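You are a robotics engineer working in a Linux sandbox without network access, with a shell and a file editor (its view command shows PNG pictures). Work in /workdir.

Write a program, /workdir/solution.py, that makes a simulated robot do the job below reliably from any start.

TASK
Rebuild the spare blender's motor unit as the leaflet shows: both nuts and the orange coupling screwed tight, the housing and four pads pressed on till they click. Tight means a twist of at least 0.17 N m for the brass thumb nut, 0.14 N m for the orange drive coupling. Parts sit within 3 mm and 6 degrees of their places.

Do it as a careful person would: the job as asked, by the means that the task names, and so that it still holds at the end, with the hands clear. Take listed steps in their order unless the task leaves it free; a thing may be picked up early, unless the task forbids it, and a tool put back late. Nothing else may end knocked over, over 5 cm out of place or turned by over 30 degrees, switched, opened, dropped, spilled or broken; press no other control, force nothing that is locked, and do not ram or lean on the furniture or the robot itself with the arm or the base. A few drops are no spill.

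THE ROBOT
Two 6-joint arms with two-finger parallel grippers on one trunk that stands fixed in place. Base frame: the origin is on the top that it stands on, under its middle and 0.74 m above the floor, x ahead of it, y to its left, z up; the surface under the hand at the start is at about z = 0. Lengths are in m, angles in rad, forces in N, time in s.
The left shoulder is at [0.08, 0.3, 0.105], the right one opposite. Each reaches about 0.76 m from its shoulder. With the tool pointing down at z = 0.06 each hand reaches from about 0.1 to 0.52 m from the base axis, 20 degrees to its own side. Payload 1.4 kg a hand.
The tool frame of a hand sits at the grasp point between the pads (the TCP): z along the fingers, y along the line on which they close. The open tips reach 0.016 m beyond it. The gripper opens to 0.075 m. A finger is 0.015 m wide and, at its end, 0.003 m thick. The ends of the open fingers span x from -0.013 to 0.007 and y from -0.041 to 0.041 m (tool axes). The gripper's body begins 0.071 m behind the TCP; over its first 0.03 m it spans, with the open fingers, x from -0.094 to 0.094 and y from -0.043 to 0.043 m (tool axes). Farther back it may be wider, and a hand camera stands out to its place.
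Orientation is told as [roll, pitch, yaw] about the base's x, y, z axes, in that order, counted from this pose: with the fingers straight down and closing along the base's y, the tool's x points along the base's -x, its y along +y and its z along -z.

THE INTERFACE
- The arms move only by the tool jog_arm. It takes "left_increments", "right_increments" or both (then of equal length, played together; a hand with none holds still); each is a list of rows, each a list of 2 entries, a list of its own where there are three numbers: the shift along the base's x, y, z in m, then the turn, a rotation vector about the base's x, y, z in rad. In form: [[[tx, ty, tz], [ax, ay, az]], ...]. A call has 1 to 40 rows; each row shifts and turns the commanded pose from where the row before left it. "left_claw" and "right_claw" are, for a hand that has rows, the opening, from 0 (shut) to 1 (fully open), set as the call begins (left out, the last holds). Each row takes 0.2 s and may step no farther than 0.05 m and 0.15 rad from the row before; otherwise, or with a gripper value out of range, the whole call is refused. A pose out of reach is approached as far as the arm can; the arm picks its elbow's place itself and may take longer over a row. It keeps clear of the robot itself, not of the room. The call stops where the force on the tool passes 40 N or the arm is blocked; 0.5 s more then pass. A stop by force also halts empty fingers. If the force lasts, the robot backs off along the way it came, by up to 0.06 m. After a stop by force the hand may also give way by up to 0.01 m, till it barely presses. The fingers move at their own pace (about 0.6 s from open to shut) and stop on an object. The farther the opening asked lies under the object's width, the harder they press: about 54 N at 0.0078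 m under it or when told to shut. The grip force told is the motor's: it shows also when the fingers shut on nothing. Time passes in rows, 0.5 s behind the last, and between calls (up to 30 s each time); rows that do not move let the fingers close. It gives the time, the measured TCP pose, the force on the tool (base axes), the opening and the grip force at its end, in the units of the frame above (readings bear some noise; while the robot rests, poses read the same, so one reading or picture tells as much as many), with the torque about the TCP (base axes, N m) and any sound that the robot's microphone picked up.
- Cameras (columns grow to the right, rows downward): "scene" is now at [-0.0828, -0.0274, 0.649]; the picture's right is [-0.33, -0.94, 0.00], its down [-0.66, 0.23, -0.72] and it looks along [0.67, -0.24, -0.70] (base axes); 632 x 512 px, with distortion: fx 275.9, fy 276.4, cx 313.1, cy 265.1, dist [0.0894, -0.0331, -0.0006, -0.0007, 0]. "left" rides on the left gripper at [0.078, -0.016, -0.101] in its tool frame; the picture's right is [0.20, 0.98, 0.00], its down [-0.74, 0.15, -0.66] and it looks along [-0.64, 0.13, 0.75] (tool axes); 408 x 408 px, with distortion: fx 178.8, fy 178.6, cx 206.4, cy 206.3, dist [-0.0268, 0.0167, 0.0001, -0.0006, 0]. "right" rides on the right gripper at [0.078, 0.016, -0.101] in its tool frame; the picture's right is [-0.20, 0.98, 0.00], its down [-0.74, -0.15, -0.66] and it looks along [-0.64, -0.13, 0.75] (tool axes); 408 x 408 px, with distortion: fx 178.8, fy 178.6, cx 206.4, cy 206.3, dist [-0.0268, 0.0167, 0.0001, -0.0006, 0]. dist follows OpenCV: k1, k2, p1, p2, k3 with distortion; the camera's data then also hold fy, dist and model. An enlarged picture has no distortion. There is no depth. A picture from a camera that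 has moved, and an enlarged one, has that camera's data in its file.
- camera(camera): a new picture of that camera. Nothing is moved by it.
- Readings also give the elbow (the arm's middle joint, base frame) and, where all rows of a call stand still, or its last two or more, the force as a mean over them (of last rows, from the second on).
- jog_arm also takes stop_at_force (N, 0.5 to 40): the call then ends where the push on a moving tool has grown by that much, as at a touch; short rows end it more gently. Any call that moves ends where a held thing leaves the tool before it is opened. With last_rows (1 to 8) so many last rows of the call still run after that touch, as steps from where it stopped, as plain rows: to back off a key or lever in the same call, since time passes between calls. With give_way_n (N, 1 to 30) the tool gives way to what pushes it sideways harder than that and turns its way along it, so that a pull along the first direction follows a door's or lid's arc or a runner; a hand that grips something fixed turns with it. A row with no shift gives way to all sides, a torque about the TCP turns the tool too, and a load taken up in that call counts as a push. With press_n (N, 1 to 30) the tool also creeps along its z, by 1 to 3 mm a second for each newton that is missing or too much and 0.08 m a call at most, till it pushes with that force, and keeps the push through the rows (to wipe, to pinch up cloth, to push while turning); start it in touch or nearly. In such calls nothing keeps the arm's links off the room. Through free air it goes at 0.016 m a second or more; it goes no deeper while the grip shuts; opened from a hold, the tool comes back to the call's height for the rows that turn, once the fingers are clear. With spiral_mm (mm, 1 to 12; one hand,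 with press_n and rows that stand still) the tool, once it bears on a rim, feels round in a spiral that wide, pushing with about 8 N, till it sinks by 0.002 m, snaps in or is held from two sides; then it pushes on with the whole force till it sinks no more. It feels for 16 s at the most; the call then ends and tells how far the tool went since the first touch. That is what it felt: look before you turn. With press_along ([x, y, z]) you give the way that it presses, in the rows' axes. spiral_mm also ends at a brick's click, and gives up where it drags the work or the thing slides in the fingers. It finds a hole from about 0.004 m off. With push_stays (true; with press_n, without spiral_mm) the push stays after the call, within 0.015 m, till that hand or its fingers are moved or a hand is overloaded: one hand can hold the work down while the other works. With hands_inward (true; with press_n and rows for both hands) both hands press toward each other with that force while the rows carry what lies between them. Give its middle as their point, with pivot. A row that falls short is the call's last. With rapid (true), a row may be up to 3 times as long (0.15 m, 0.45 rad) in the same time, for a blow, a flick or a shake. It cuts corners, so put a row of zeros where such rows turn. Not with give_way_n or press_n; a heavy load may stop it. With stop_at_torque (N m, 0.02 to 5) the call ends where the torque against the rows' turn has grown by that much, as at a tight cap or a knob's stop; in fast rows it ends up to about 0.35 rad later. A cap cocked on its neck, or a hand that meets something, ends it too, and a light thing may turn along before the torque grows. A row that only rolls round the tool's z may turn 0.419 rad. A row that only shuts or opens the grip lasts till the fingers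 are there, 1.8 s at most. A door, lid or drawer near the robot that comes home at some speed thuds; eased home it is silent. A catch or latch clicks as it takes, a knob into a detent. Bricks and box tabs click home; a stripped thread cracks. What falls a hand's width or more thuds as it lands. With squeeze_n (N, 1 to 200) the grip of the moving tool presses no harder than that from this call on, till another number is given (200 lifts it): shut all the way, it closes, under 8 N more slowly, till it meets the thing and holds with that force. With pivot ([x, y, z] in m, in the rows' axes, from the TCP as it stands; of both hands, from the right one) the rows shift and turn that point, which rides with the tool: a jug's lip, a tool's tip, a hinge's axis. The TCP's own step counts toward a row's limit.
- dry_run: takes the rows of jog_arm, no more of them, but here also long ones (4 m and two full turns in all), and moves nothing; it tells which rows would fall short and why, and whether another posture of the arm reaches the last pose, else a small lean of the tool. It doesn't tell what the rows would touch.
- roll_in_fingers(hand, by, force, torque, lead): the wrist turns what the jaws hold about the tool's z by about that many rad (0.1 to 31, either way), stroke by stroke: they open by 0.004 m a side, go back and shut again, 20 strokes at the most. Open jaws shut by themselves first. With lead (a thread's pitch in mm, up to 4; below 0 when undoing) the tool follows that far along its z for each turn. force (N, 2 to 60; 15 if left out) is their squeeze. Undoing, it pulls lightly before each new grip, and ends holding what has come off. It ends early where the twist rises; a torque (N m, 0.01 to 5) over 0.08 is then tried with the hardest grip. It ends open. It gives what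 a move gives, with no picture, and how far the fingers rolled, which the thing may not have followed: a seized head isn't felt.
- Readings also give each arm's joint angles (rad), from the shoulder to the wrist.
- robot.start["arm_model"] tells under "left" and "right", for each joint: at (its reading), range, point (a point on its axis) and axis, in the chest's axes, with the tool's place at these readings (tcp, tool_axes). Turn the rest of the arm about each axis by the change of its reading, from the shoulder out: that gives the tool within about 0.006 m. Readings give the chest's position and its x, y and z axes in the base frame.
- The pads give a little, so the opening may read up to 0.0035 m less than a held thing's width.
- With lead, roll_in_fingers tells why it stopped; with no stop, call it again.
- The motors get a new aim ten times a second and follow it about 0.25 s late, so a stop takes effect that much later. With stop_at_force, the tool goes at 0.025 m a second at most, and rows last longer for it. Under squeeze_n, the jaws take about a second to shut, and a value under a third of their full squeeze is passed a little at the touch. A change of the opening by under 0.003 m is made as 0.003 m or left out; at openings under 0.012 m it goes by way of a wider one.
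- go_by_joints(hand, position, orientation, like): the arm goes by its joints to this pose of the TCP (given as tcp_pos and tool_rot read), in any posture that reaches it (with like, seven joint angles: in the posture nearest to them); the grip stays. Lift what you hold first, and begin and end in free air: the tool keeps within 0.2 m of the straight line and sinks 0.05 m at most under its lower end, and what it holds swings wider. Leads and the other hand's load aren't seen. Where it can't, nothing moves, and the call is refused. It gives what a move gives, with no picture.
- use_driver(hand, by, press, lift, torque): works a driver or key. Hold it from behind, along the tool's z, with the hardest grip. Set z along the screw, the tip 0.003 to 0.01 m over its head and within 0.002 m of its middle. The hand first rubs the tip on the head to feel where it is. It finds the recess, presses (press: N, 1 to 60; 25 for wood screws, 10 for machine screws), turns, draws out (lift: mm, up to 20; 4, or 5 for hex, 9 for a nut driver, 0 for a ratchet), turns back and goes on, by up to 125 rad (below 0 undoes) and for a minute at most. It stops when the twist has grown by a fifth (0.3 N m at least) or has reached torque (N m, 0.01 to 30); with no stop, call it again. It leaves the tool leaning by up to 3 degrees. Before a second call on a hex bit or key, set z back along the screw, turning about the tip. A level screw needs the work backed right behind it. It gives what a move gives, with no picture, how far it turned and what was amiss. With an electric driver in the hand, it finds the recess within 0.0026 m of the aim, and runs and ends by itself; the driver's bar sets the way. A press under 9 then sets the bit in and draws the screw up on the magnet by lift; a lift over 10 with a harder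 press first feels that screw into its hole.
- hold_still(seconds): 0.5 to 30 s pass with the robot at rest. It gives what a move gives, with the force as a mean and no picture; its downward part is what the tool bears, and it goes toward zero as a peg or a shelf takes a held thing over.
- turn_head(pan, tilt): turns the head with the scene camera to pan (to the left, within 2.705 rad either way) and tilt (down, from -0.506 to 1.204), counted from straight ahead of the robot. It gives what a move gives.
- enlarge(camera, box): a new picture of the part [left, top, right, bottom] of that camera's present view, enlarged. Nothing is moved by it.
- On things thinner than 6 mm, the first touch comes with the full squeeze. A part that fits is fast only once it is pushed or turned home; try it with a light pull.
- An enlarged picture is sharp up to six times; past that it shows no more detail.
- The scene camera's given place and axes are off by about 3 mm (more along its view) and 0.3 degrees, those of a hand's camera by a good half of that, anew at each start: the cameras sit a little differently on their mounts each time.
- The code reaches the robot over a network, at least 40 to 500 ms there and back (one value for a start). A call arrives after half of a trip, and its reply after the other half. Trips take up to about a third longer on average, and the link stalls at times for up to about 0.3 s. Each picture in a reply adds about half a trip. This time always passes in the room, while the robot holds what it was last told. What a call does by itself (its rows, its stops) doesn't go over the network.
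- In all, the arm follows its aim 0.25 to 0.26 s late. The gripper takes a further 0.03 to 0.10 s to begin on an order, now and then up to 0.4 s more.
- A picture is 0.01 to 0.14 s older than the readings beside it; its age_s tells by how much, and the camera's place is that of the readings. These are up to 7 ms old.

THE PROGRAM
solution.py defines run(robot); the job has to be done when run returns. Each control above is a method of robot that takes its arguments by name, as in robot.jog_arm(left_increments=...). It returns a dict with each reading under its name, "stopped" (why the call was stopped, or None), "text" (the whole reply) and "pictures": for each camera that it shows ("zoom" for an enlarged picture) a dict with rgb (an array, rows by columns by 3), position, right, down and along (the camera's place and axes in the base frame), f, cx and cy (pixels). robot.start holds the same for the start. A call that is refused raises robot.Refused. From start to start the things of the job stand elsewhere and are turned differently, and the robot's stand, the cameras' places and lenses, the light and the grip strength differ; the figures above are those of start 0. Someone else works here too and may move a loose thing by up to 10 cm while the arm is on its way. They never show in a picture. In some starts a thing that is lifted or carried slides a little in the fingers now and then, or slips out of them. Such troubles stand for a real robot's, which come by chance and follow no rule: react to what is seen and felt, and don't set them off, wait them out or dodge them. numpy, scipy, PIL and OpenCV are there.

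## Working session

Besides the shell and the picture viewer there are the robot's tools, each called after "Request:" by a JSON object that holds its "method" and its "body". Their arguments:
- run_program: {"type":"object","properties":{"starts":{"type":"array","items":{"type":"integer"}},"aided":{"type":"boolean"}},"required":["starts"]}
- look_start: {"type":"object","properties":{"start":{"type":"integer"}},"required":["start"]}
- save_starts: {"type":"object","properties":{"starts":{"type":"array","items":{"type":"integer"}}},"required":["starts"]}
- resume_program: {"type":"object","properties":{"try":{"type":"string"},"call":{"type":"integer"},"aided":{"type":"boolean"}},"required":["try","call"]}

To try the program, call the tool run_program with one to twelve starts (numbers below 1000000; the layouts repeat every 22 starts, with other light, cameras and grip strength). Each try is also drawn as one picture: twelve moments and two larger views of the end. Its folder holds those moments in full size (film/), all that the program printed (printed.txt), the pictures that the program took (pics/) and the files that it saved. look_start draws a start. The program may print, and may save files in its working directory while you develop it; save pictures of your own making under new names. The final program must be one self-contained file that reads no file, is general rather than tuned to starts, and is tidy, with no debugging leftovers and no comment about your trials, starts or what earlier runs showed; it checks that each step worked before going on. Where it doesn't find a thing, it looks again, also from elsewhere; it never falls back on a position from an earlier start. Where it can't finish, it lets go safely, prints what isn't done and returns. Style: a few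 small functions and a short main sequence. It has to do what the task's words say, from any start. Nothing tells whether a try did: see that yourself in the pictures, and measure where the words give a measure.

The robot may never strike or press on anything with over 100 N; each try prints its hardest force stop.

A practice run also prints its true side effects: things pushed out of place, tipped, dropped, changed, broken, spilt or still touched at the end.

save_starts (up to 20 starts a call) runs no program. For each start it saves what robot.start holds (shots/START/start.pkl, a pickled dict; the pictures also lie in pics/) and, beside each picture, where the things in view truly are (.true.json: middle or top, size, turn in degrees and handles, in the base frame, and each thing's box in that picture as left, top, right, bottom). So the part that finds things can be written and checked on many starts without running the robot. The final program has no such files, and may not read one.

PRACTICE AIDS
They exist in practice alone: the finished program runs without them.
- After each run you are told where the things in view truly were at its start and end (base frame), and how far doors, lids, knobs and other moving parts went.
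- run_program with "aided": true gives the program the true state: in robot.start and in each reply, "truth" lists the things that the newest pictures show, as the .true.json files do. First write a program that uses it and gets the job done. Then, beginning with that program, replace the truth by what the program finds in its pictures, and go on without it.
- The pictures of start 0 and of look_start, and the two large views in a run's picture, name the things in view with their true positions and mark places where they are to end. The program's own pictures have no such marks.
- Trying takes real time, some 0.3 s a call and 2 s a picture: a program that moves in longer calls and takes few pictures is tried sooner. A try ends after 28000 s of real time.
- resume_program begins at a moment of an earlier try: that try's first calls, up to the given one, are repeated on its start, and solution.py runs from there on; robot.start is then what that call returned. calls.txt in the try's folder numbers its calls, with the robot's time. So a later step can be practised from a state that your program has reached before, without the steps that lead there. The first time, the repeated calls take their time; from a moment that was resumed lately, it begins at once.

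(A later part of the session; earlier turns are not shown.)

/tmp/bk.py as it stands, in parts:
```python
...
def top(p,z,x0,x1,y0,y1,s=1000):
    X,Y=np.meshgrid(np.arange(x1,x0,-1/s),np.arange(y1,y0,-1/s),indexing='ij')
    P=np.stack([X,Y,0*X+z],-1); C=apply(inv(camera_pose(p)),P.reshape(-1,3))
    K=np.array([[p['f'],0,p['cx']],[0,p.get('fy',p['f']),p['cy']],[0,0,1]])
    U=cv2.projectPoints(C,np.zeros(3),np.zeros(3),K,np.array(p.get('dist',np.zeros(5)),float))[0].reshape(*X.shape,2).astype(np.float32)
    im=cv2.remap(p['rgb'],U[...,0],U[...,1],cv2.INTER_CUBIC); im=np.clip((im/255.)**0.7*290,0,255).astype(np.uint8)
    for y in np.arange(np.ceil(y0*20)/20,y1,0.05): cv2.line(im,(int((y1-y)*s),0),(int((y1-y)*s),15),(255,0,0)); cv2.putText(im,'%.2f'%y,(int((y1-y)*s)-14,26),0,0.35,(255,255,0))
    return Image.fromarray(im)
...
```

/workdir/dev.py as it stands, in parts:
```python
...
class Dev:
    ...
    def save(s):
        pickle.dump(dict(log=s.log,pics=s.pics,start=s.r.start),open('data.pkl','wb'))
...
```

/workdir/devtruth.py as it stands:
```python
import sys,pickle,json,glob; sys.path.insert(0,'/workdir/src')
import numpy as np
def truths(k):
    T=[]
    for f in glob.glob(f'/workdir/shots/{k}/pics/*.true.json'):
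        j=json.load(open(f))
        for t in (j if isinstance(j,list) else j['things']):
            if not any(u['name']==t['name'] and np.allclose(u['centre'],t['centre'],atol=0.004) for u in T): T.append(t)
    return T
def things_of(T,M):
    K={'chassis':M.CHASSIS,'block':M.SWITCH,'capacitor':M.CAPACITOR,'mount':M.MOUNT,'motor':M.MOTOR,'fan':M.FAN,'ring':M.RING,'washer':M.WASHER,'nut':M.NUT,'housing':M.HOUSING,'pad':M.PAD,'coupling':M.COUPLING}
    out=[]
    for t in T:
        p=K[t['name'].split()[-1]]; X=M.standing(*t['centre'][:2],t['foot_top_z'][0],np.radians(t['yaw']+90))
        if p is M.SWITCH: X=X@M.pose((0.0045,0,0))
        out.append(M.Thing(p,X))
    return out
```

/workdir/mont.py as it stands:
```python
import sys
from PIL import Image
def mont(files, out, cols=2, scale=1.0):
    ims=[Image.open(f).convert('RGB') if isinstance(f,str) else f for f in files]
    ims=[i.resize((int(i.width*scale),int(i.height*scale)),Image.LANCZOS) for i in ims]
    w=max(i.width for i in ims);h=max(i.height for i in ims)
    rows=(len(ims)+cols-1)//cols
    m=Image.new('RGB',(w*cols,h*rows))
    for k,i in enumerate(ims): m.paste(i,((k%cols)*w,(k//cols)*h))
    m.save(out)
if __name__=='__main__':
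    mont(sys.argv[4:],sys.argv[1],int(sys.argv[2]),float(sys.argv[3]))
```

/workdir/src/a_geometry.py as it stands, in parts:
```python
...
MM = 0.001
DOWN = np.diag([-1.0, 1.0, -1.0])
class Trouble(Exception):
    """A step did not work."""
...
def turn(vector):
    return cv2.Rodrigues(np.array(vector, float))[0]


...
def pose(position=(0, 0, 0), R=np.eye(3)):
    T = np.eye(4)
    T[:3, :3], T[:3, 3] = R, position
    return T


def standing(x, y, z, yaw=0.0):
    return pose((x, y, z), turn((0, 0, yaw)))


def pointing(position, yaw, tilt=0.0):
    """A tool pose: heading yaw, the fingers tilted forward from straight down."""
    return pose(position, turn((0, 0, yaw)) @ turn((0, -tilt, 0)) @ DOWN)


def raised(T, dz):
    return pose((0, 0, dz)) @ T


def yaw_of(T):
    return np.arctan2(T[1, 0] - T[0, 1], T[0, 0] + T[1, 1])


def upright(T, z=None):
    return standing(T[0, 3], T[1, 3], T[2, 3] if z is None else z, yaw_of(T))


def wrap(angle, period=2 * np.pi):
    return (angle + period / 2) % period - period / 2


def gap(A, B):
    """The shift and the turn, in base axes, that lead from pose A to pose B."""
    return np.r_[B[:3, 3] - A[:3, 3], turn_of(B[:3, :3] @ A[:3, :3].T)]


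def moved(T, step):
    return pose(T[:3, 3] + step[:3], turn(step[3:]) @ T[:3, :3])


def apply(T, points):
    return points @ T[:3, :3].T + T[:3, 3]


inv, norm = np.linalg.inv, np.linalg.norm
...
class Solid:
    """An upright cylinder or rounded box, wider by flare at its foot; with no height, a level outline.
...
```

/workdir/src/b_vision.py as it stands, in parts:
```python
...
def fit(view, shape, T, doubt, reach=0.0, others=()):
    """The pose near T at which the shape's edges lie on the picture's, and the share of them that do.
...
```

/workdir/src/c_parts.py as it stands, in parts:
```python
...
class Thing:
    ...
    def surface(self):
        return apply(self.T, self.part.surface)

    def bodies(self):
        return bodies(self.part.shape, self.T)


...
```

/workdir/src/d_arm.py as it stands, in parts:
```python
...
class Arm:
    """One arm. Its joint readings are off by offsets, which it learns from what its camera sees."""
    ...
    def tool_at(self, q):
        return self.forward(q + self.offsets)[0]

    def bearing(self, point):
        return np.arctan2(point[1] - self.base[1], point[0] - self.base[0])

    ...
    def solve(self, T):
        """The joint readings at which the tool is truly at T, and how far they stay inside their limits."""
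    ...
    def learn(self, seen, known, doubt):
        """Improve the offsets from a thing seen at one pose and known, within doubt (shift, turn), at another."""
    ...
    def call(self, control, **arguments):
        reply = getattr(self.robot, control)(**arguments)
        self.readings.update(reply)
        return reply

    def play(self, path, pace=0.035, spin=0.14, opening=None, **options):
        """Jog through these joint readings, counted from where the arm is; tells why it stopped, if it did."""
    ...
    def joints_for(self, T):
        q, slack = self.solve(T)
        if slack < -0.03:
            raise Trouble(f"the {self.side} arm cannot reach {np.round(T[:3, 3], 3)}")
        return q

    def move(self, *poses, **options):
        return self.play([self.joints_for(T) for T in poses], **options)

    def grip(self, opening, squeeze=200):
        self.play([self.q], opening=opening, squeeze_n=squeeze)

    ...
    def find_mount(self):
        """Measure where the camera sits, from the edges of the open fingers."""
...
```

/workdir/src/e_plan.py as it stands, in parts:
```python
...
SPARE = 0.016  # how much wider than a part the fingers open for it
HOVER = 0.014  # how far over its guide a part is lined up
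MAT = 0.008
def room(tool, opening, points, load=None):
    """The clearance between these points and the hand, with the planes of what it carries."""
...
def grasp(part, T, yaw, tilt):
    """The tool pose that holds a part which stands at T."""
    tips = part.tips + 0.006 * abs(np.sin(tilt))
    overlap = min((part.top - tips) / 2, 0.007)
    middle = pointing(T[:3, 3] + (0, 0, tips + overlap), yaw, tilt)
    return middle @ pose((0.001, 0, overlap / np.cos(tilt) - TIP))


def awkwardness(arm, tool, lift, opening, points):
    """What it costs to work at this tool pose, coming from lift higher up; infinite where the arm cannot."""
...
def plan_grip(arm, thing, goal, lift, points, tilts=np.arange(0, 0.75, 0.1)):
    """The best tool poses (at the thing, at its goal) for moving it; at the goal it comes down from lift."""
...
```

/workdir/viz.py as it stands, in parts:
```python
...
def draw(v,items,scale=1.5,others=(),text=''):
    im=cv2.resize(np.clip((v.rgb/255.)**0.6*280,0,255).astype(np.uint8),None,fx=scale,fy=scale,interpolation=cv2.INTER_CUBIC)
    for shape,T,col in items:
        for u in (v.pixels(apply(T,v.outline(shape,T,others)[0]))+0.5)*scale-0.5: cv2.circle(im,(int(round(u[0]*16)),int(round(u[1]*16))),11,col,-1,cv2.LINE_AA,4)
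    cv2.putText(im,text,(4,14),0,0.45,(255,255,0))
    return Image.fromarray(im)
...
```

```bash
cd /workdir
cat > src/f_job.py <<'E'
from e_plan import *  # dev


# ---------------------------------------------------------------- the bench

WORK = standing(0.14, 0.06, 0, 0.35)  # where both arms reach the unit
MAST = Solid(-5, 0, 0, 400, 28, flare=17).surface


class Job:
    def __init__(self, robot):
        self.robot, self.readings = robot, dict(robot.start)
        self.left, self.right = (Arm(robot, side, self.readings) for side in ("left", "right"))
        self.things, self.fixed = [], MAST

    def all(self, part, seated=False):
        return [t for t in self.things if t.part is part and t.seated == seated]

    def obstacles(self, without=None):
        skip = (without, self.left.held, self.right.held)
        return np.vstack([self.fixed] + [t.surface() for t in self.things if t not in skip])

    def blockers(self, thing):
        """The bodies of the other things near this one."""
        for arm in (self.left, self.right):
            if arm.held:
                arm.held.T = arm.tool @ arm.hold
        return [b for t in self.things if t is not thing and norm(gap(t.T, thing.T)[:2]) < 0.2 for b in t.bodies()]

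    def put(self, thing, T):
        """Note a new pose; what is built in moves with the unit."""
        change = T @ inv(thing.T)
        for t in [t for t in self.things if t.seated] if thing.seated else [thing]:
            t.T = change @ t.T

    # -- seeing

    def look(self, arm, thing, reach=0.008, anchor=False):
        """Measure a standing thing with the arm's camera, and improve the arm's offsets by it."""
        part, big = thing.part, thing.part.radius > 0.05
        view = arm.view(thing.surface(), reach)
        doubt = (reach, reach, 0.05 if anchor else 0.012, 0.05)
        T, score = fit(view, part.shape, thing.T, doubt, reach, self.blockers(thing))
        if anchor:
            T, score = fit(view, part.shape, T, doubt, 0.005, self.blockers(thing))
        note("look", thing, view, T, score)
        if score < 0.45:
            raise Trouble(f"the {thing} is not where it was")
        level = 0.003 if big else 1
        doubt = (0.004, 0.004, 0.001, level, level, 0.006) if anchor else (1, 1, 0.0015, level, level, 1)
        self.put(thing, arm.learn(T, upright(thing.T if anchor else T, thing.z), doubt))

    def look_at_held(self, arm, reach=0.003):
        thing, tool = arm.held, arm.tool
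        others = self.blockers(thing)
        view = arm.view(thing.surface(), reach + 0.003)
        T, score = fit(view, thing.part.shape, thing.T, (0.002, 0.002, 0.03, 0.03), reach, others)
        note("held", thing, view, T, score)
        if score < 0.35:
            raise Trouble(f"the {thing} is not in the fingers as it was")
        arm.hold = inv(tool) @ T

    # -- moving

    def travel(self, arm, T, opening=None):
        """Go to T by the joints, lifting the arm as high as the things on the way need."""
        start, end, points = arm.q, arm.joints_for(T), self.obstacles()
        wide = max(arm.opening, opening or 0)
        load = arm.held and arm.held.part.envelope @ inv(arm.hold)

        def free(q):
            tool = arm.tool_at(q)
            foot = tool @ arm.hold if arm.held else raised(tool, -TIP)
            return min(room(tool, wide, points, load), foot[2, 3] - MAT)

        def lifted(angle):
            n = int(abs(end - start).max() / 0.07) + 2
            return np.linspace(start, end, n) - (0, angle, 0, 0, 0, 0)

        def spare(angle):
            ends = [(arm.tool_at(q)[:3, 3], free(q)) for q in (start, end)]
            return min(free(q) - min(0.02, *(0.7 * c + 0.3 * norm(arm.tool_at(q)[:3, 3] - p) for p, c in ends))
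                       for q in lifted(angle))

        angle = next((a for a in (0, 0.07, 0.15, 0.25, 0.35, 0.5) if spare(a) > -0.002), 0.6)
        stopped = arm.play([*lifted(angle), end], opening=opening)
        arm.doubt += np.eye(6) * (0.006 * abs(end - start).max()) ** 2
        note("travel", angle, stopped, gap(T, arm.tool))
        if norm(gap(arm.tool, T)[:3]) > 0.02:
            raise Trouble(f"the {arm.side} arm was stopped on its way")

    def line_up(self, arm, T, within, tries=6):
        """Bring the tool to T from above, again and again till the joints' friction leaves it close enough."""
        q = arm.joints_for(T)
        back = np.sign(arm.solve(raised(T, 0.005))[0] - q) * (0, 0.03, 0.03, 0.02, 0, 0) + (0.02, 0, 0, 0, 0.02, 0.02)
        for attempt in range(tries):
            arm.play([q + back * share for share in (1, 1, 0.5, 0.25, 0.125, 0)])
            miss = gap(arm.tool, T)
            if norm(miss[:2]) < within * (1 + 0.15 * attempt) and abs(miss[2]) < 0.0015:
                break
        note("line_up", attempt, miss)

    # -- steps

    def take(self, arm, thing, planned):
        """Grip a thing with the tool turned as planned."""
        part, offset = thing.part, planned[:3, 3] - thing.T[:3, 3]
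        self.travel(arm, raised(planned, part.top - part.tips + 0.02), opening=part.width + SPARE)
        self.look(arm, thing)
        yaw = wrap(yaw_of(thing.T) + part.across - yaw_of(planned @ pose(R=DOWN)), np.pi) if part.across else 0
        T = moved(pose(thing.T[:3, 3] + offset, planned[:3, :3]), np.array([0, 0, 0, 0, 0, yaw]))
        self.line_up(arm, raised(T, part.top - part.tips + 0.004), 0.0015)
        arm.move(T, pace=0.006)
        if norm(gap(arm.tool, T)[:3]) > 0.002:
            arm.move(T)
        note("at grip", gap(T, arm.tool))
        arm.grip(0, part.squeeze)
        note("gripped", arm.opening, arm.readings[arm.side + "_finger_force"])
        if abs(arm.opening - part.width + 0.001) > 0.004:
            raise Trouble(f"the fingers did not close on the {thing}")
        arm.held, arm.hold = thing, inv(arm.tool) @ thing.T
        arm.hold[1, 3] *= part is CHASSIS

    def let_go(self, arm):
        thing = arm.held
        thing.T, arm.held = arm.tool @ arm.hold, None
        arm.grip(thing.part.width + SPARE)
        arm.move(raised(arm.tool, thing.part.top - thing.part.tips + 0.012), pace=0.01)
E
cat > devrun.py <<'E'
import sys,pickle,os,time; sys.path.insert(0,'/workdir/src'); sys.path.insert(0,'/workdir')
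import numpy as np, builtins, cv2
from PIL import Image
from devtruth import things_of
import b_vision as V
np.set_printoptions(linewidth=200,suppress=True,precision=1)
LOG=open('log.txt','w',buffering=1); STATE={'n':0,'job':None}
os.makedirs('v',exist_ok=True)
def fmt(a):
    if isinstance(a,np.ndarray): return str(a*1000)
    if isinstance(a,float): return '%.4g'%a
    return str(a)
def note(tag,*a):
    job=STATE['job']; t=job.readings['time_s'] if job else 0
    if len(a)>3 and hasattr(a[1],'rgb'):
        thing,v,T,s=a[:4]; n=STATE['n']=STATE['n']+1
        from viz import draw
        np.set_printoptions(precision=1)
        draw(v,[(thing.part.shape,T,(0,255,0))],1.0,job.blockers(thing),f'{n} {tag} {thing} {s:.2f}').save(f'v/{n:03d}.jpg',quality=85)
        pickle.dump(dict(tag=tag,name=str(thing),rgb=cv2.imencode('.png',v.rgb)[1],f=v.f,centre=v.centre,T=v.T,blockers=v.blockers,others=job.blockers(thing),prior=thing.T,fit=T),open(f'v/{n:03d}.pkl','wb'))
        print(f'{t:6.1f} {tag} #{n} {thing} {s:.2f} d',fmt(V.gap(thing.T,T)),'at',fmt(T[:3,3]),file=LOG)
    else: print(f'{t:6.1f} {tag}',*map(fmt,a),file=LOG)
builtins.note=note
E
cat > solution.py <<'E'
import sys; sys.path.insert(0,'/workdir')
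from devrun import *
import f_job as M
from f_job import *
from devtruth import truths
def run(robot):
    job=STATE['job']=Job(robot); k=int(os.getcwd().split('start')[-1])
    job.things=things_of(truths(k),M)
    for t in job.things: t.z=t.T[2,3]
    ch=job.all(CHASSIS)[0]; ch.seated=True
    L,R=job.left,job.right
    for a in(L,R): a.move(pose((*a.tool[:2,3],0.155),a.tool[:3,:3]) if False else a.tool@pose() if False else raised(a.tool,0.0)) if False else a.play([a.q-[0,0.15,0,0,0,0]])
    job.travel(L,pointing((0.22,0.27,0.15),-0.2))
    for a in(L,R): a.find_mount(); note('mount',a.mount[:3,3])
    a=L if ch.T[1,3]>0 else R
    def calibrate(a,anchor=True):
        b=a.bearing(ch.T[:3,3])
        for dy,tilt,r,z in((0,0.3,0.06,0.15),(0.6,0,0.04,0.13),(-0.6,0.1,0.07,0.13)):
            job.travel(a,pointing(ch.T[:3,3]+(-r*np.cos(b+dy),-r*np.sin(b+dy),z),b+dy,tilt)); T0=ch.T
            job.look(a,ch,0.03,True); note('offsets',a.offsets); ch.T=T0
    calibrate(a)
    # move
    best=(np.inf,)
    for x,y,_ in PINS:
        post=pose((x*MM,y*MM,0)); pts=np.vstack([job.obstacles(ch)]+[apply(ch.T,s.surface) for s in CHASSIS.shape if s.planes is not None and s.size[:2]!=(x,y)])
        for yaw in a.bearing(ch.T[:3,3])+np.arange(-9,10)*0.2:
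            g=grasp(CHASSIS,ch.T@post,yaw,0); c=awkwardness(a,g,0.06,0.032,pts)+awkwardness(a,WORK@inv(ch.T)@g,0.06,0.032,MAST)+abs((inv(g)@ch.T)[0,3])*10
            best=min(best,(c,g),key=lambda o:o[0])
    note('plan',best[0],(inv(ch.T)@best[1])[:3,3],(inv(best[1])@ch.T)[:3,3]); g=inv(ch.T)@best[1]
    job.travel(a,raised(best[1],0.065),opening=0.032); job.look(a,ch); T=ch.T@g
    job.line_up(a,raised(T,0.055),0.0015); a.move(T,pace=0.01); a.move(T); note('at',gap(T,a.tool)); a.grip(0,50); note('w',a.opening)
    a.held,a.hold=ch,inv(a.tool)@ch.T
    note('f',a.call('hold_still',seconds=0.5)[a.side+'_mean force'])
    a.move(raised(a.tool,0.016),pace=0.004); note('lift',gap(T,a.tool)); note('f',a.call('hold_still',seconds=0.5)[a.side+'_mean force']); job.look_at_held(a)
    via=standing(WORK[0,3]+0.025,(2*ch.T[1,3]+WORK[1,3])/3,0.014,(yaw_of(ch.T)+yaw_of(WORK))/2)
    note('move',a.move(via@inv(a.hold),raised(WORK,0.014)@inv(a.hold),pace=0.015)); job.look_at_held(a)
    a.move(raised(WORK,-0.002)@inv(a.hold),pace=0.003); note('down',(a.tool@a.hold)[:3,3])
    ch.T,a.held=WORK,None; a.grip(0.032); a.move(raised(a.tool,0.065),pace=0.015); job.look(a,ch)
    if a is R:
        job.travel(R,pointing((0.22,-0.27,0.15),0.2)); calibrate(L)
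    pickle.dump({k:v for k,v in job.__dict__.items() if k=='none'},open('x.pkl','wb'))
    for part,base in((CAPACITOR,ch),(SWITCH,ch),(MOUNT,ch)):
        for S,entry in part.seats:
            t=job.all(part)[0]; a=L
            c,pick,place=plan_grip(a,t,ch.T@S,entry+HOVER,job.obstacles(t)); note('plan',t,c)
            job.take(a,t,pick); a.move(raised(a.tool,0.02),pace=0.01)
            def goal(dz):
                X=ch.T@pose((0,0,dz))@S
                if not part.period: X=X@pose(R=turn((0,0,yaw_of(inv(X)@place@a.hold))))
                return X@inv(a.hold)
            job.travel(a,goal(entry+HOVER)); job.look(a,base); job.look_at_held(a)
            job.line_up(a,goal(entry+0.005),0.001); job.look(a,base,0.003); job.look_at_held(a)
            job.line_up(a,goal(entry+0.002),0.0005)
            def rel(): return gap(goal(0),a.tool)
            note('hover',rel()); a.move(goal(entry-0.005),pace=0.001); note('probe',rel(),entry*1000,a.readings['left_ft_force'])
            if rel()[2]>entry-0.0025:
                r=a.call('jog_arm',left_increments=[[[0,0,0],[0,0,0]]]*2,press_n=6,spiral_mm=4); note('spiral',rel(),r['stopped'],[l for l in r['text'].split('\n') if not l.startswith(('left_','right_','chest','head'))])
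            for i in range(2):
                a.move(raised(a.tool,-rel()[2]-0.002),pace=0.003); note('down',rel(),a.readings['left_ft_force'])
            job.look(a,base,0.003); job.look_at_held(a); note('seen',rel())
            job.let_go(a); t.T=ch.T@S; t.seated=True; t.z=S[2,3]
            v=a.view(t.surface()); note('check',t,v,*fit(v,part.shape,t.T,(0.002,0.002,0.03,0.03),0.003,job.blockers(t)))
    job.travel(L,pointing((0.22,0.27,0.15),-0.2)); robot.turn_head(pan=0.2,tilt=1.1); robot.camera(camera='scene')
E
cat > sheet.py <<'E'
import sys,glob
from mont import mont
d=glob.glob('/workdir/runs/*'+sys.argv[1])[-1]; ids=[]
for a in sys.argv[2:]:
    x=a.split('-'); ids+=range(int(x[0]),int(x[-1])+1)
import os
fs=[f for f in (f'{d}/v/{i:03d}.jpg' for i in ids) if os.path.exists(f)]
mont(fs,'/tmp/a.png',min(len(fs),4))
E
```

```text
(no output)
```

Request:
{"method": "run_program", "body": {"starts": [2,0]}}

```text
start 2: the program crashed; ended at 41 s after 24 calls; force stops 0; side effects: bd chassis is still touched; picture: runs/008_start2/film.png
truly, at the start (base frame, m): blender chassis middle [0.348, 0.065, 0.044], turned -75.0 degrees; speed switch block middle [0.345, 0.25, 0.029], turned -90.0 degrees; yellow capacitor middle [0.35, 0.33, 0.029], turned -90.0 degrees; red rubber mount middle [0.265, 0.4, 0.013], turned -90.0 degrees; red rubber mount middle [0.265, 0.34, 0.013], turned -90.0 degrees; red rubber mount middle [0.265, 0.28, 0.013], turned -90.0 degrees; red rubber mount middle [0.265, 0.22, 0.013], turned -90.0 degrees; blender motor middle [0.45, 0.27, 0.072], turned -90.0 degrees; blue cooling fan middle [0.455, 0.41, 0.018], turned -90.0 degrees; cream seat ring middle [0.306, -0.249, 0.014], turned -87.0 degrees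; green washer middle [0.4, -0.404, 0.018], turned -87.0 degrees; brass thumb nut middle [0.35, 0.44, 0.015], turned -90.0 degrees; brass thumb nut middle [0.35, 0.385, 0.015], turned -90.0 degrees; cream housing middle [0.437, -0.251, 0.067], turned -87.0 degrees; grey jug pad middle [0.244, -0.208, 0.016], turned -87.0 degrees; grey jug pad middle [0.247, -0.268, 0.016], turned -87.0 degrees
truly, at the end (base frame, m): blender chassis middle [0.214, 0.072, 0.047], turned -16.0 degrees; speed switch block middle [0.345, 0.25, 0.029], turned -90.0 degrees; yellow capacitor middle [0.35, 0.33, 0.029], turned -90.0 degrees; red rubber mount middle [0.265, 0.4, 0.013], turned -90.0 degrees; red rubber mount middle [0.265, 0.34, 0.013], turned -90.0 degrees; red rubber mount middle [0.265, 0.28, 0.013], turned -90.0 degrees; red rubber mount middle [0.265, 0.22, 0.013], turned -90.0 degrees; blender motor middle [0.45, 0.27, 0.072], turned -90.0 degrees; blue cooling fan middle [0.455, 0.41, 0.018], turned -90.0 degrees; cream seat ring middle [0.306, -0.249, 0.014], turned -87.0 degrees; green washer middle [0.4, -0.404, 0.018], turned -87.0 degrees; brass thumb nut middle [0.35, 0.44, 0.015], turned -90.0 degrees; brass thumb nut middle [0.35, 0.385, 0.015], turned -90.0 degrees; cream housing middle [0.437, -0.251, 0.067], turned -87.0 degrees; grey jug pad middle [0.244, -0.208, 0.016], turned -87.0 degrees; grey jug pad middle [0.247, -0.268, 0.016], turned -87.0 degrees
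Traceback (most recent call last):
  File "solution.py", line 36, in run
    note('move',a.move(via@inv(a.hold),raised(WORK,0.014)@inv(a.hold),pace=0.015)); job.look_at_held(a)
                                                                                    ~~~~~~~~~~~~~~~~^^^
  File "/workdir/src/f_job.py", line 60, in look_at_held
    raise Trouble(f"the {thing} is not in the fingers as it was")
a_geometry.Trouble: the chassis is not in the fingers as it was

start 0: the program crashed; ended at 42 s after 24 calls; force stops 0; side effects: bd chassis is still touched; picture: runs/008_start0/film.png
truly, at the start (base frame, m): blender chassis middle [0.353, -0.216, 0.044], turned -78.0 degrees; speed switch block middle [0.366, 0.033, 0.029], turned -88.0 degrees; yellow capacitor middle [0.368, 0.113, 0.029], turned -88.0 degrees; red rubber mount middle [0.281, 0.18, 0.013], turned -88.0 degrees; red rubber mount middle [0.283, 0.12, 0.013], turned -88.0 degrees; red rubber mount middle [0.285, 0.06, 0.013], turned -88.0 degrees; red rubber mount middle [0.287, 0.0, 0.013], turned -88.0 degrees; blender motor middle [0.47, 0.056, 0.072], turned -88.0 degrees; blue cooling fan middle [0.471, 0.196, 0.018], turned -88.0 degrees; cream seat ring middle [0.312, -0.442, 0.014], turned -92.0 degrees; green washer middle [0.393, -0.604, 0.018], turned -92.0 degrees; brass thumb nut middle [0.365, 0.223, 0.015], turned -88.0 degrees; brass thumb nut middle [0.367, 0.168, 0.015], turned -88.0 degrees; cream housing middle [0.442, -0.455, 0.067], turned -92.0 degrees; grey jug pad middle [0.253, -0.395, 0.016], turned -92.0 degrees; grey jug pad middle [0.252, -0.455, 0.016], turned -92.0 degrees
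truly, at the end (base frame, m): blender chassis middle [0.151, 0.032, 0.05], turned -73.0 degrees; speed switch block middle [0.366, 0.034, 0.029], turned -89.0 degrees; yellow capacitor middle [0.369, 0.114, 0.029], turned -89.0 degrees; red rubber mount middle [0.282, 0.182, 0.013], turned -89.0 degrees; red rubber mount middle [0.284, 0.122, 0.013], turned -89.0 degrees; red rubber mount middle [0.285, 0.062, 0.013], turned -89.0 degrees; red rubber mount middle [0.287, 0.002, 0.013], turned -89.0 degrees; blender motor middle [0.47, 0.057, 0.072], turned -89.0 degrees; blue cooling fan middle [0.472, 0.197, 0.018], turned -89.0 degrees; cream seat ring middle [0.312, -0.442, 0.014], turned -92.0 degrees; green washer middle [0.393, -0.604, 0.018], turned -92.0 degrees; brass thumb nut middle [0.366, 0.224, 0.015], turned -89.0 degrees; brass thumb nut middle [0.368, 0.169, 0.015], turned -89.0 degrees; cream housing middle [0.442, -0.455, 0.067], turned -92.0 degrees; grey jug pad middle [0.253, -0.395, 0.016], turned -92.0 degrees; grey jug pad middle [0.252, -0.455, 0.016], turned -92.0 degrees
Traceback (most recent call last):
  File "solution.py", line 36, in run
    note('move',a.move(via@inv(a.hold),raised(WORK,0.014)@inv(a.hold),pace=0.015)); job.look_at_held(a)
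                                                                                    ~~~~~~~~~~~~~~~~^^^
  File "/workdir/src/f_job.py", line 60, in look_at_held
    raise Trouble(f"the {thing} is not in the fingers as it was")
a_geometry.Trouble: the chassis is not in the fingers as it was
```

```bash
cd /workdir; cat runs/008_start2/log.txt runs/008_start0/log.txt; python sheet.py 008_start2 1-8
```

```text
   5.2 travel 0 None [  1.3  -1.2   4.2  -9.4 -13.5  15. ]
   5.2 mount [  78.9  -18.9 -102.6]
   5.2 mount [  75.7   15.7 -100.9]
   9.0 travel 0 None [-4.6  3.7 -1.5  8.3  3.2 -4.5]
   9.0 look #1 chassis 0.84 d [  1.1 -15.    6.4 -35.2 -30.9 -34.9] at [349.1  50.    6.4]
   9.0 offsets [-18.5  17.4 -10.4  38.1  11.8  13.1]
  12.7 travel 0 None [  3.1   0.7   2.4   0.8 -12.2 -14.5]
  12.7 look #2 chassis 0.82 d [-4.1  1.4 -0.5 -5.4  7.1 -1.9] at [343.9  66.4  -0.5]
  12.7 offsets [-13.3  19.9 -15.4  38.4  18.8  19.9]
  18.2 travel 0 None [-0.9 -3.4 -3.5 20.   8.2 10.4]
  18.2 look #3 chassis 0.82 d [-0.6  2.2  0.4  0.3 -3.3  6.2] at [347.4  67.2   0.4]
  18.2 offsets [-11.1  23.5 -18.2  39.8  16.7  17.4]
  18.2 plan 0.2127 [21.1 46.5 50. ] [ -6.1 -50.7  50. ]
  23.3 travel 0 None [ -1.2  -1.2   3.5 -13.5 -15.8 -18.6]
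  23.3 look #4 chassis 0.83 d [-2.4  3.5 -1.4  5.9  3.2  3.6] at [345.6  68.5  -1.4]
  27.8 line_up 1 [-0.2  0.2 -0.5  4.8 -0.5 -2.8]
  30.7 at [-0.2  0.4  0.7 -2.8 -2.8 -2.3]
  32.2 w 0.016
  33.5 f [-1.93, 0.56, 1.17]
  35.0 lift [-1.5  0.2  1.  -0.8 13.9 -1.6]
  36.3 f [-5.78, 2.64, -8.24]
  36.3 held #5 chassis 0.77 d [-0.7 -0.6 -0.4 -6.5 -7.5 -3.5] at [344.2  67.5   0.3]
  40.6 move None
  40.6 held #6 chassis 0.14 d [ 1.8 -3.7  2.  -9.3  2.2 -2. ] at [167.   47.3  15.5]
   4.8 travel 0 None [  3.2  -0.7   4.6  -4.8 -18.9   3.5]
   4.8 mount [ 78.3 -15.6 -99.4]
   4.8 mount [  77.3   16.3 -103.7]
   9.7 travel 0 None [-0.5 -0.3  3.2 -1.4  0.3 -0.3]
   9.7 look #1 chassis 0.82 d [ -2.1  -1.3  -3.4   4.3  22.1 -10.7] at [ 350.9 -217.3   -3.4]
   9.7 offsets [ 10.5 -15.5   5.1  -9.2   9.5  -3.2]
  13.1 travel 0 None [ -1.3   0.9  -0.3   0.1 -15.9   0.1]
  13.1 look #2 chassis 0.84 d [-0.5 -2.2  1.7 -7.6  5.6  0.4] at [ 352.5 -218.2    1.7]
  13.1 offsets [  7.2 -12.4   5.3 -17.9   4.9  -6.7]
  18.6 travel 0 None [ 1.4  0.  -0.6  6.8  8.3  5.2]
  18.6 look #3 chassis 0.84 d [ 3.5  0.7  0.1  6.2 -5.5 -0.7] at [ 356.5 -215.3    0.1]
  18.6 offsets [  9.2 -13.    6.6 -11.8   8.3  -5.8]
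  18.6 plan 0.1494 [ 21.1 -46.5  50. ] [-2.2 51.  50. ]
  24.2 travel 0 None [-1.8  0.5  0.8  0.7 -9.7 -7.5]
  24.2 look #4 chassis 0.82 d [ 1.  -1.4  1.5 -5.5  3.4 -1.2] at [ 354.  -217.4    1.5]
  28.2 line_up 1 [-0.1  0.2  1.1 -2.8 -5.2  0.9]
  30.8 at [ 0.4  0.2 -0.5  1.4  0.3  1.6]
  31.8 w 0.0157
  32.9 f [-0.64, 0.17, 2.3]
  34.5 lift [-1.2  0.4  0.2  4.   7.7  3.3]
  35.6 f [-4.42, -0.81, -6.49]
  35.6 held #5 chassis 0.81 d [-0.2  0.1 -0.  -1.6 -1.7  1.9] at [ 354.4 -216.     1.3]
  42.0 move None
  42.0 held #6 chassis 0.23 d [ 3.   2.3  1.9 41.1  6.8  4.9] at [148.9  27.4  13.3]
```

View /tmp/a.png

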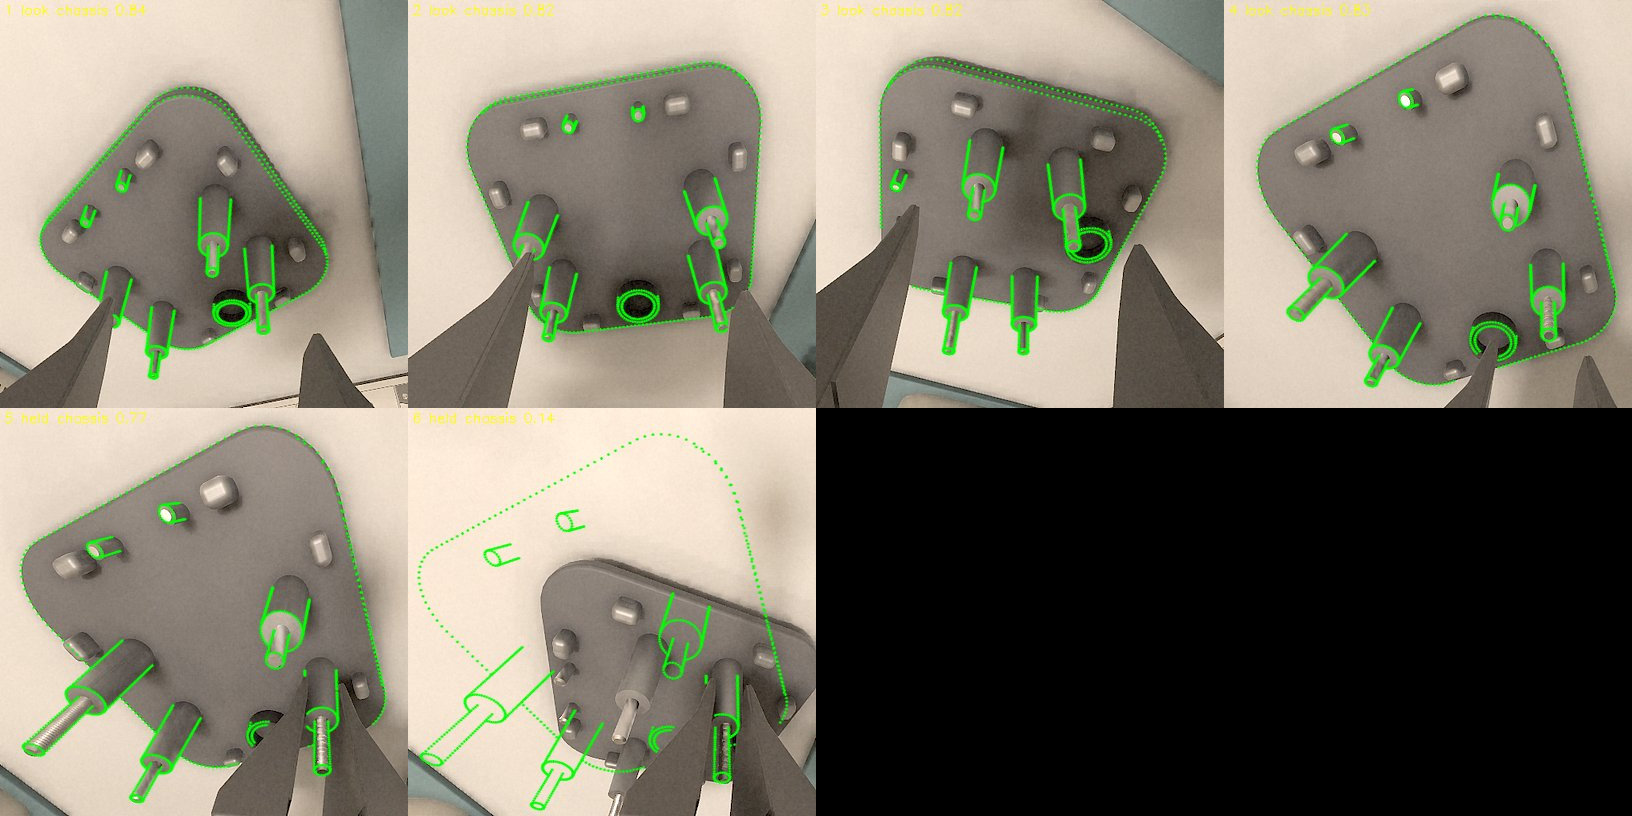

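```bash
cd /workdir
cat > /tmp/t.py <<'E'
import sys; sys.path.insert(0,'/workdir')
from devtruth import *
for k in [0,1,2,3,4]+list(range(6,20)):
    T=truths(k); g=lambda n:[t for t in T if t['name'].endswith(n)]
    m=min(g('mount'),key=lambda t:t['centre'][1]); c=g('chassis')[0]; p=max(g('pad'),key=lambda t:t['centre'][1]); h=g('housing')[0]
    print(k,'ch',c['centre'][:2],c['yaw']+90,'mount',m['centre'][:2],m['yaw']+90,'pad',p['centre'][:2],p['yaw']+90,'hous',h['centre'][:2],'motor',g('motor')[0]['centre'][:2])
E
python /tmp/t.py; sed -i '/^ims=\[\]/,$d' /tmp/bk.py; cat >> /tmp/bk.py <<'E'
ims=[]
for k in (1,6,12):
    st=pickle.load(open(f'shots/{k}/start.pkl','rb')); im=np.array(top(st['pictures']['scene'],0,-0.1,0.55,-0.42,0.42,800))
    for x in np.arange(0,0.5,0.05): cv2.putText(im,'- %.2f'%x,(0,int((0.55-x)*800)+3),0,0.35,(255,255,0))
    P=apply(standing(0.135,0.06,0,0.35),rim(0,0,0,78.5,78.5,30,3)[0])
    for p in P: cv2.circle(im,(int((0.42-p[1])*800),int((0.55-p[0])*800)),1,(255,0,0))
    ims.append(Image.fromarray(im))
mont(ims,'/tmp/a.png',3)
E
python /tmp/bk.py
```

```text
0 ch [0.353, -0.216] 12.0 mount [0.287, 0.0] 2.0 pad [0.253, -0.395] -2.0 hous [0.442, -0.455] motor [0.47, 0.056]
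1 ch [0.348, -0.219] -7.0 mount [0.28, 0.009] 0.0 pad [0.259, -0.395] 0.0 hous [0.449, -0.449] motor [0.464, 0.06]
2 ch [0.348, 0.065] 15.0 mount [0.265, 0.22] 0.0 pad [0.244, -0.208] 3.0 hous [0.437, -0.251] motor [0.45, 0.27]
3 ch [0.369, -0.218] 14.0 mount [0.264, 0.004] 2.0 pad [0.264, -0.41] -7.0 hous [0.445, -0.49] motor [0.447, 0.061]
4 ch [0.369, -0.205] 19.0 mount [0.265, 0.02] 0.0 pad [0.265, -0.386] -9.0 hous [0.444, -0.47] motor [0.45, 0.07]
6 ch [0.302, 0.103] -11.0 mount [0.21, 0.264] -4.0 pad [0.222, -0.13] -2.0 hous [0.41, -0.19] motor [0.398, 0.302]
7 ch [0.365, -0.214] -12.0 mount [0.285, 0.008] 0.0 pad [0.253, -0.393] 5.0 hous [0.447, -0.433] motor [0.47, 0.058]
8 ch [0.378, -0.211] -26.0 mount [0.267, 0.015] 1.0 pad [0.257, -0.401] -4.0 hous [0.442, -0.47] motor [0.451, 0.067]
9 ch [0.347, -0.209] -12.0 mount [0.275, 0.017] -1.0 pad [0.251, -0.373] -2.0 hous [0.439, -0.436] motor [0.461, 0.064]
10 ch [0.369, -0.221] -9.0 mount [0.281, 0.019] 0.0 pad [0.244, -0.397] -3.0 hous [0.431, -0.461] motor [0.466, 0.069]
11 ch [0.355, 0.068] 2.0 mount [0.265, 0.22] 0.0 pad [0.248, -0.174] 4.0 hous [0.442, -0.214] motor [0.45, 0.27]
12 ch [0.364, -0.207] 2.0 mount [0.267, -0.003] 1.0 pad [0.268, -0.382] -2.0 hous [0.455, -0.445] motor [0.451, 0.051]
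13 ch [0.376, -0.218] -26.0 mount [0.265, 0.02] 0.0 pad [0.243, -0.398] 4.0 hous [0.436, -0.441] motor [0.45, 0.07]
14 ch [0.372, -0.221] -5.0 mount [0.277, 0.015] 0.0 pad [0.25, -0.372] -2.0 hous [0.438, -0.433] motor [0.462, 0.067]
15 ch [0.325, 0.072] 28.0 mount [0.226, 0.263] 0.0 pad [0.207, -0.143] 2.0 hous [0.399, -0.193] motor [0.411, 0.312]
16 ch [0.383, -0.186] -7.0 mount [0.274, 0.015] 0.0 pad [0.263, -0.374] 1.0 hous [0.454, -0.425] motor [0.459, 0.066]
17 ch [0.371, -0.188] 11.0 mount [0.267, 0.019] 0.0 pad [0.253, -0.406] -5.0 hous [0.437, -0.478] motor [0.451, 0.069]
18 ch [0.37, -0.212] -20.0 mount [0.263, 0.016] -2.0 pad [0.271, -0.402] 0.0 hous [0.461, -0.459] motor [0.45, 0.06]
19 ch [0.378, -0.204] -14.0 mount [0.274, 0.01] -2.0 pad [0.247, -0.408] 0.0 hous [0.436, -0.464] motor [0.46, 0.055]
```

View /tmp/a.png

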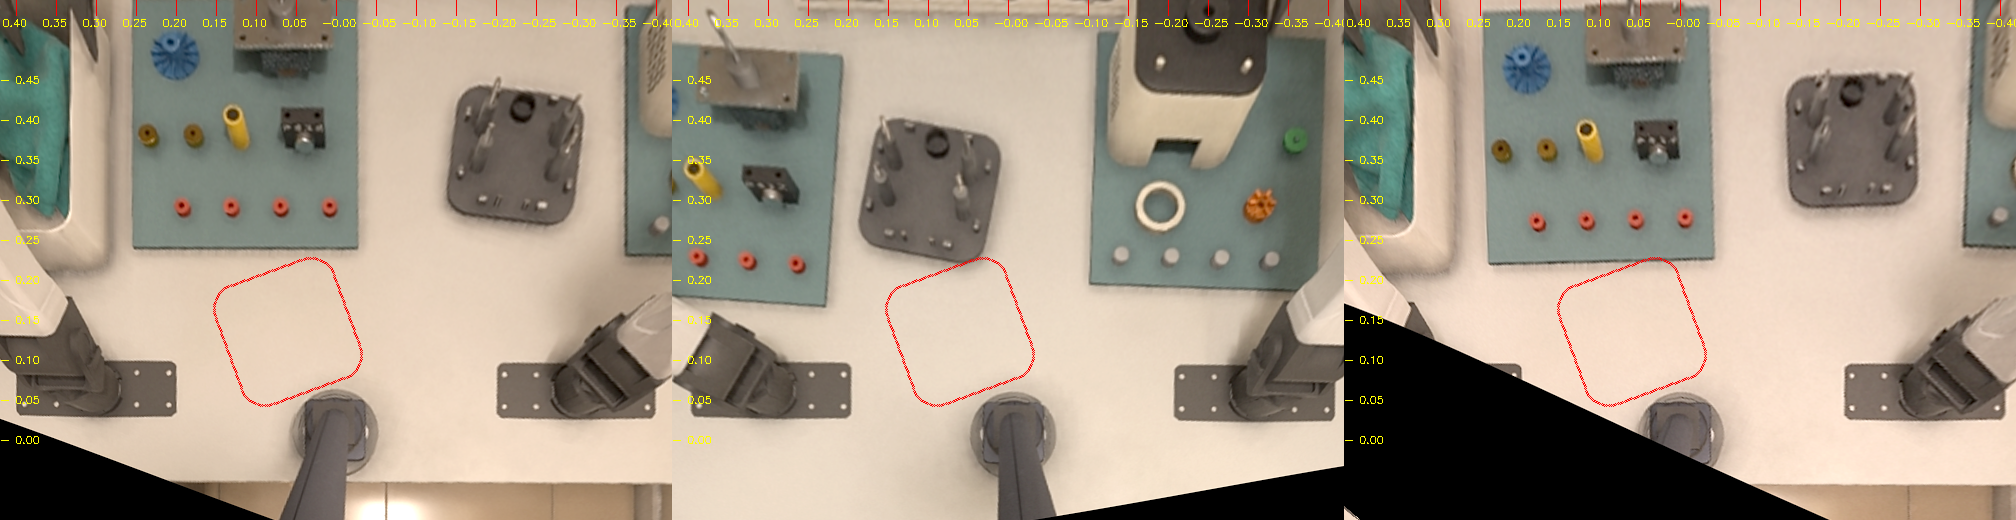

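```bash
cd /workdir
cat >> devrun.py <<'E'
import glob
class Proxy:
    def __init__(s,r,start): s._r=r; s.start=start; s.n=0; s.Refused=r.Refused
    def __getattr__(s,k):
        f=getattr(s._r,k)
        def g(**a):
            s.n+=1; r=f(**a); x=[l for l in r['text'].split('\n') if l and not l.startswith(('left_','right_','chest','head','time_s','left joints','right joints'))]
            if x and k not in('camera','enlarge'): note('  <',k,' | '.join(x)[:400])
            return r
        return g
START=int(os.getcwd().split('start')[-1].split('_')[0])
def save(job,label):
    r=job.robot; objs=(job,job.left,job.right)
    job.left.call('hold_still',seconds=0.5)
    for o in objs: o.robot=None
    parts=sys.modules['c_parts'] if 'c_parts' in sys.modules else STATE['M']
    class P(pickle.Pickler):
        def persistent_id(s,o): return o.name if isinstance(o,parts.Part) else None
    with open('ck_%.1f.pkl'%job.readings['time_s'],'wb') as f: P(f).dump((job,r.start,r.n,label))
    for o in objs: o.robot=r
    note('CHECKPOINT',label,'call',r.n)
def load(robot,M):
    STATE['M']=M
    if 'arm_model' in robot.start and robot.start['time_s']==0: return Proxy(robot,robot.start),None,None
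    t=robot.start['time_s']; fs=[f for f in glob.glob(f'/workdir/runs/*start{START}*/ck_*.pkl') if abs(float(f.split('ck_')[1][:-4])-t)<0.35]
    class U(pickle.Unpickler):
        def persistent_load(s,n): return getattr(M,n.upper())
    job,start,n,label=U(open(sorted(fs)[-1],'rb')).load(); r=Proxy(robot,start); r.n=n
    for o in (job,job.left,job.right): o.robot=r
    job.readings.update(robot.start); STATE['job']=job
    return r,job,label
E
cat > solution.py <<'E'
import sys; sys.path.insert(0,'/workdir')
from devrun import *
import f_job as M
from f_job import *
from devtruth import truths
def run(robot):
    robot,job,label=load(robot,M)
    if job is None:
        job=STATE['job']=Job(robot)
        job.things=things_of(truths(START),M)
        for t in job.things: t.z=t.T[2,3]
        ch=job.all(CHASSIS)[0]; ch.seated=True
        L,R=job.left,job.right
        for a in(L,R): a.play([a.q-[0,0.15,0,0,0,0]])
        job.travel(L,pointing((0.22,0.27,0.15),-0.2))
        for a in(L,R): a.find_mount(); note('mount',a.mount[:3,3])
        a=L; b=a.bearing(ch.T[:3,3])
        for dy,tilt,r,z in((0,0.3,0.06,0.15),(0.6,0,0.04,0.13),(-0.6,0.1,0.07,0.13)):
            job.travel(a,pointing(ch.T[:3,3]+(-r*np.cos(b+dy),-r*np.sin(b+dy),z),b+dy,tilt)); T0=ch.T
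            job.look(a,ch,0.03,True); note('offsets',a.offsets); ch.T=T0
    ch=job.all(CHASSIS,True)[0]; a=L=job.left
    for part,base in((CAPACITOR,ch),(SWITCH,ch),(MOUNT,ch),(MOTOR,ch),(NUT,ch)):
        for S,entry in part.seats[len(job.all(part,True)):]:
            t=job.all(part)[0]; lift=0.085 if part is MOTOR else entry+HOVER
            c,pick,place=plan_grip(a,t,ch.T@S,lift,job.obstacles(t)); note('plan',t,c)
            job.take(a,t,pick); a.move(raised(a.tool,0.03),pace=0.01); note('f',a.readings['left_ft_force'])
            def goal(dz):
                X=ch.T@pose((0,0,dz))@S; d=yaw_of(inv(X)@place@a.hold)
                X=X@pose(R=turn((0,0,d-(wrap(d,part.period) if part.period else 0))))
                return X@inv(a.hold)
            job.travel(a,goal(lift)); job.look(a,base); job.look_at_held(a)
            if part is MOTOR: job.line_up(a,goal(lift-0.005),0.001)
            job.line_up(a,goal(entry+0.005),0.001); job.look(a,base,0.003); job.look_at_held(a)
            job.line_up(a,goal(entry+0.002),0.0005)
            def rel(): return gap(goal(0),a.tool)
            note('hover',rel()); a.move(goal(entry-0.006),pace=0.001); note('probe',rel(),entry*1000,a.readings['left_ft_force'])
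            if part is NUT:
                job.look(a,base,0.003); job.look_at_held(a); note('seen',rel()); save(job,'nut'); return
            if rel()[2]>entry-0.003:
                r=a.call('jog_arm',left_increments=[[[0,0,0],[0,0,0]]]*2,press_n=6,spiral_mm=4); note('spiral',rel())
            for i in range(2):
                a.move(raised(a.tool,-rel()[2]-0.002),pace=0.003); note('down',rel(),a.readings['left_ft_force'])
            job.look(a,base,0.003); job.look_at_held(a); note('seen',rel())
            job.let_go(a); t.T=ch.T@S; t.seated=True; t.z=S[2,3]
            v=a.view(t.surface()); note('check',t,v,*fit(v,part.shape,t.T,(0.002,0.002,0.03,0.03),0.003,job.blockers(t)))
            save(job,part.name)
E
```

```text
(no output)
```

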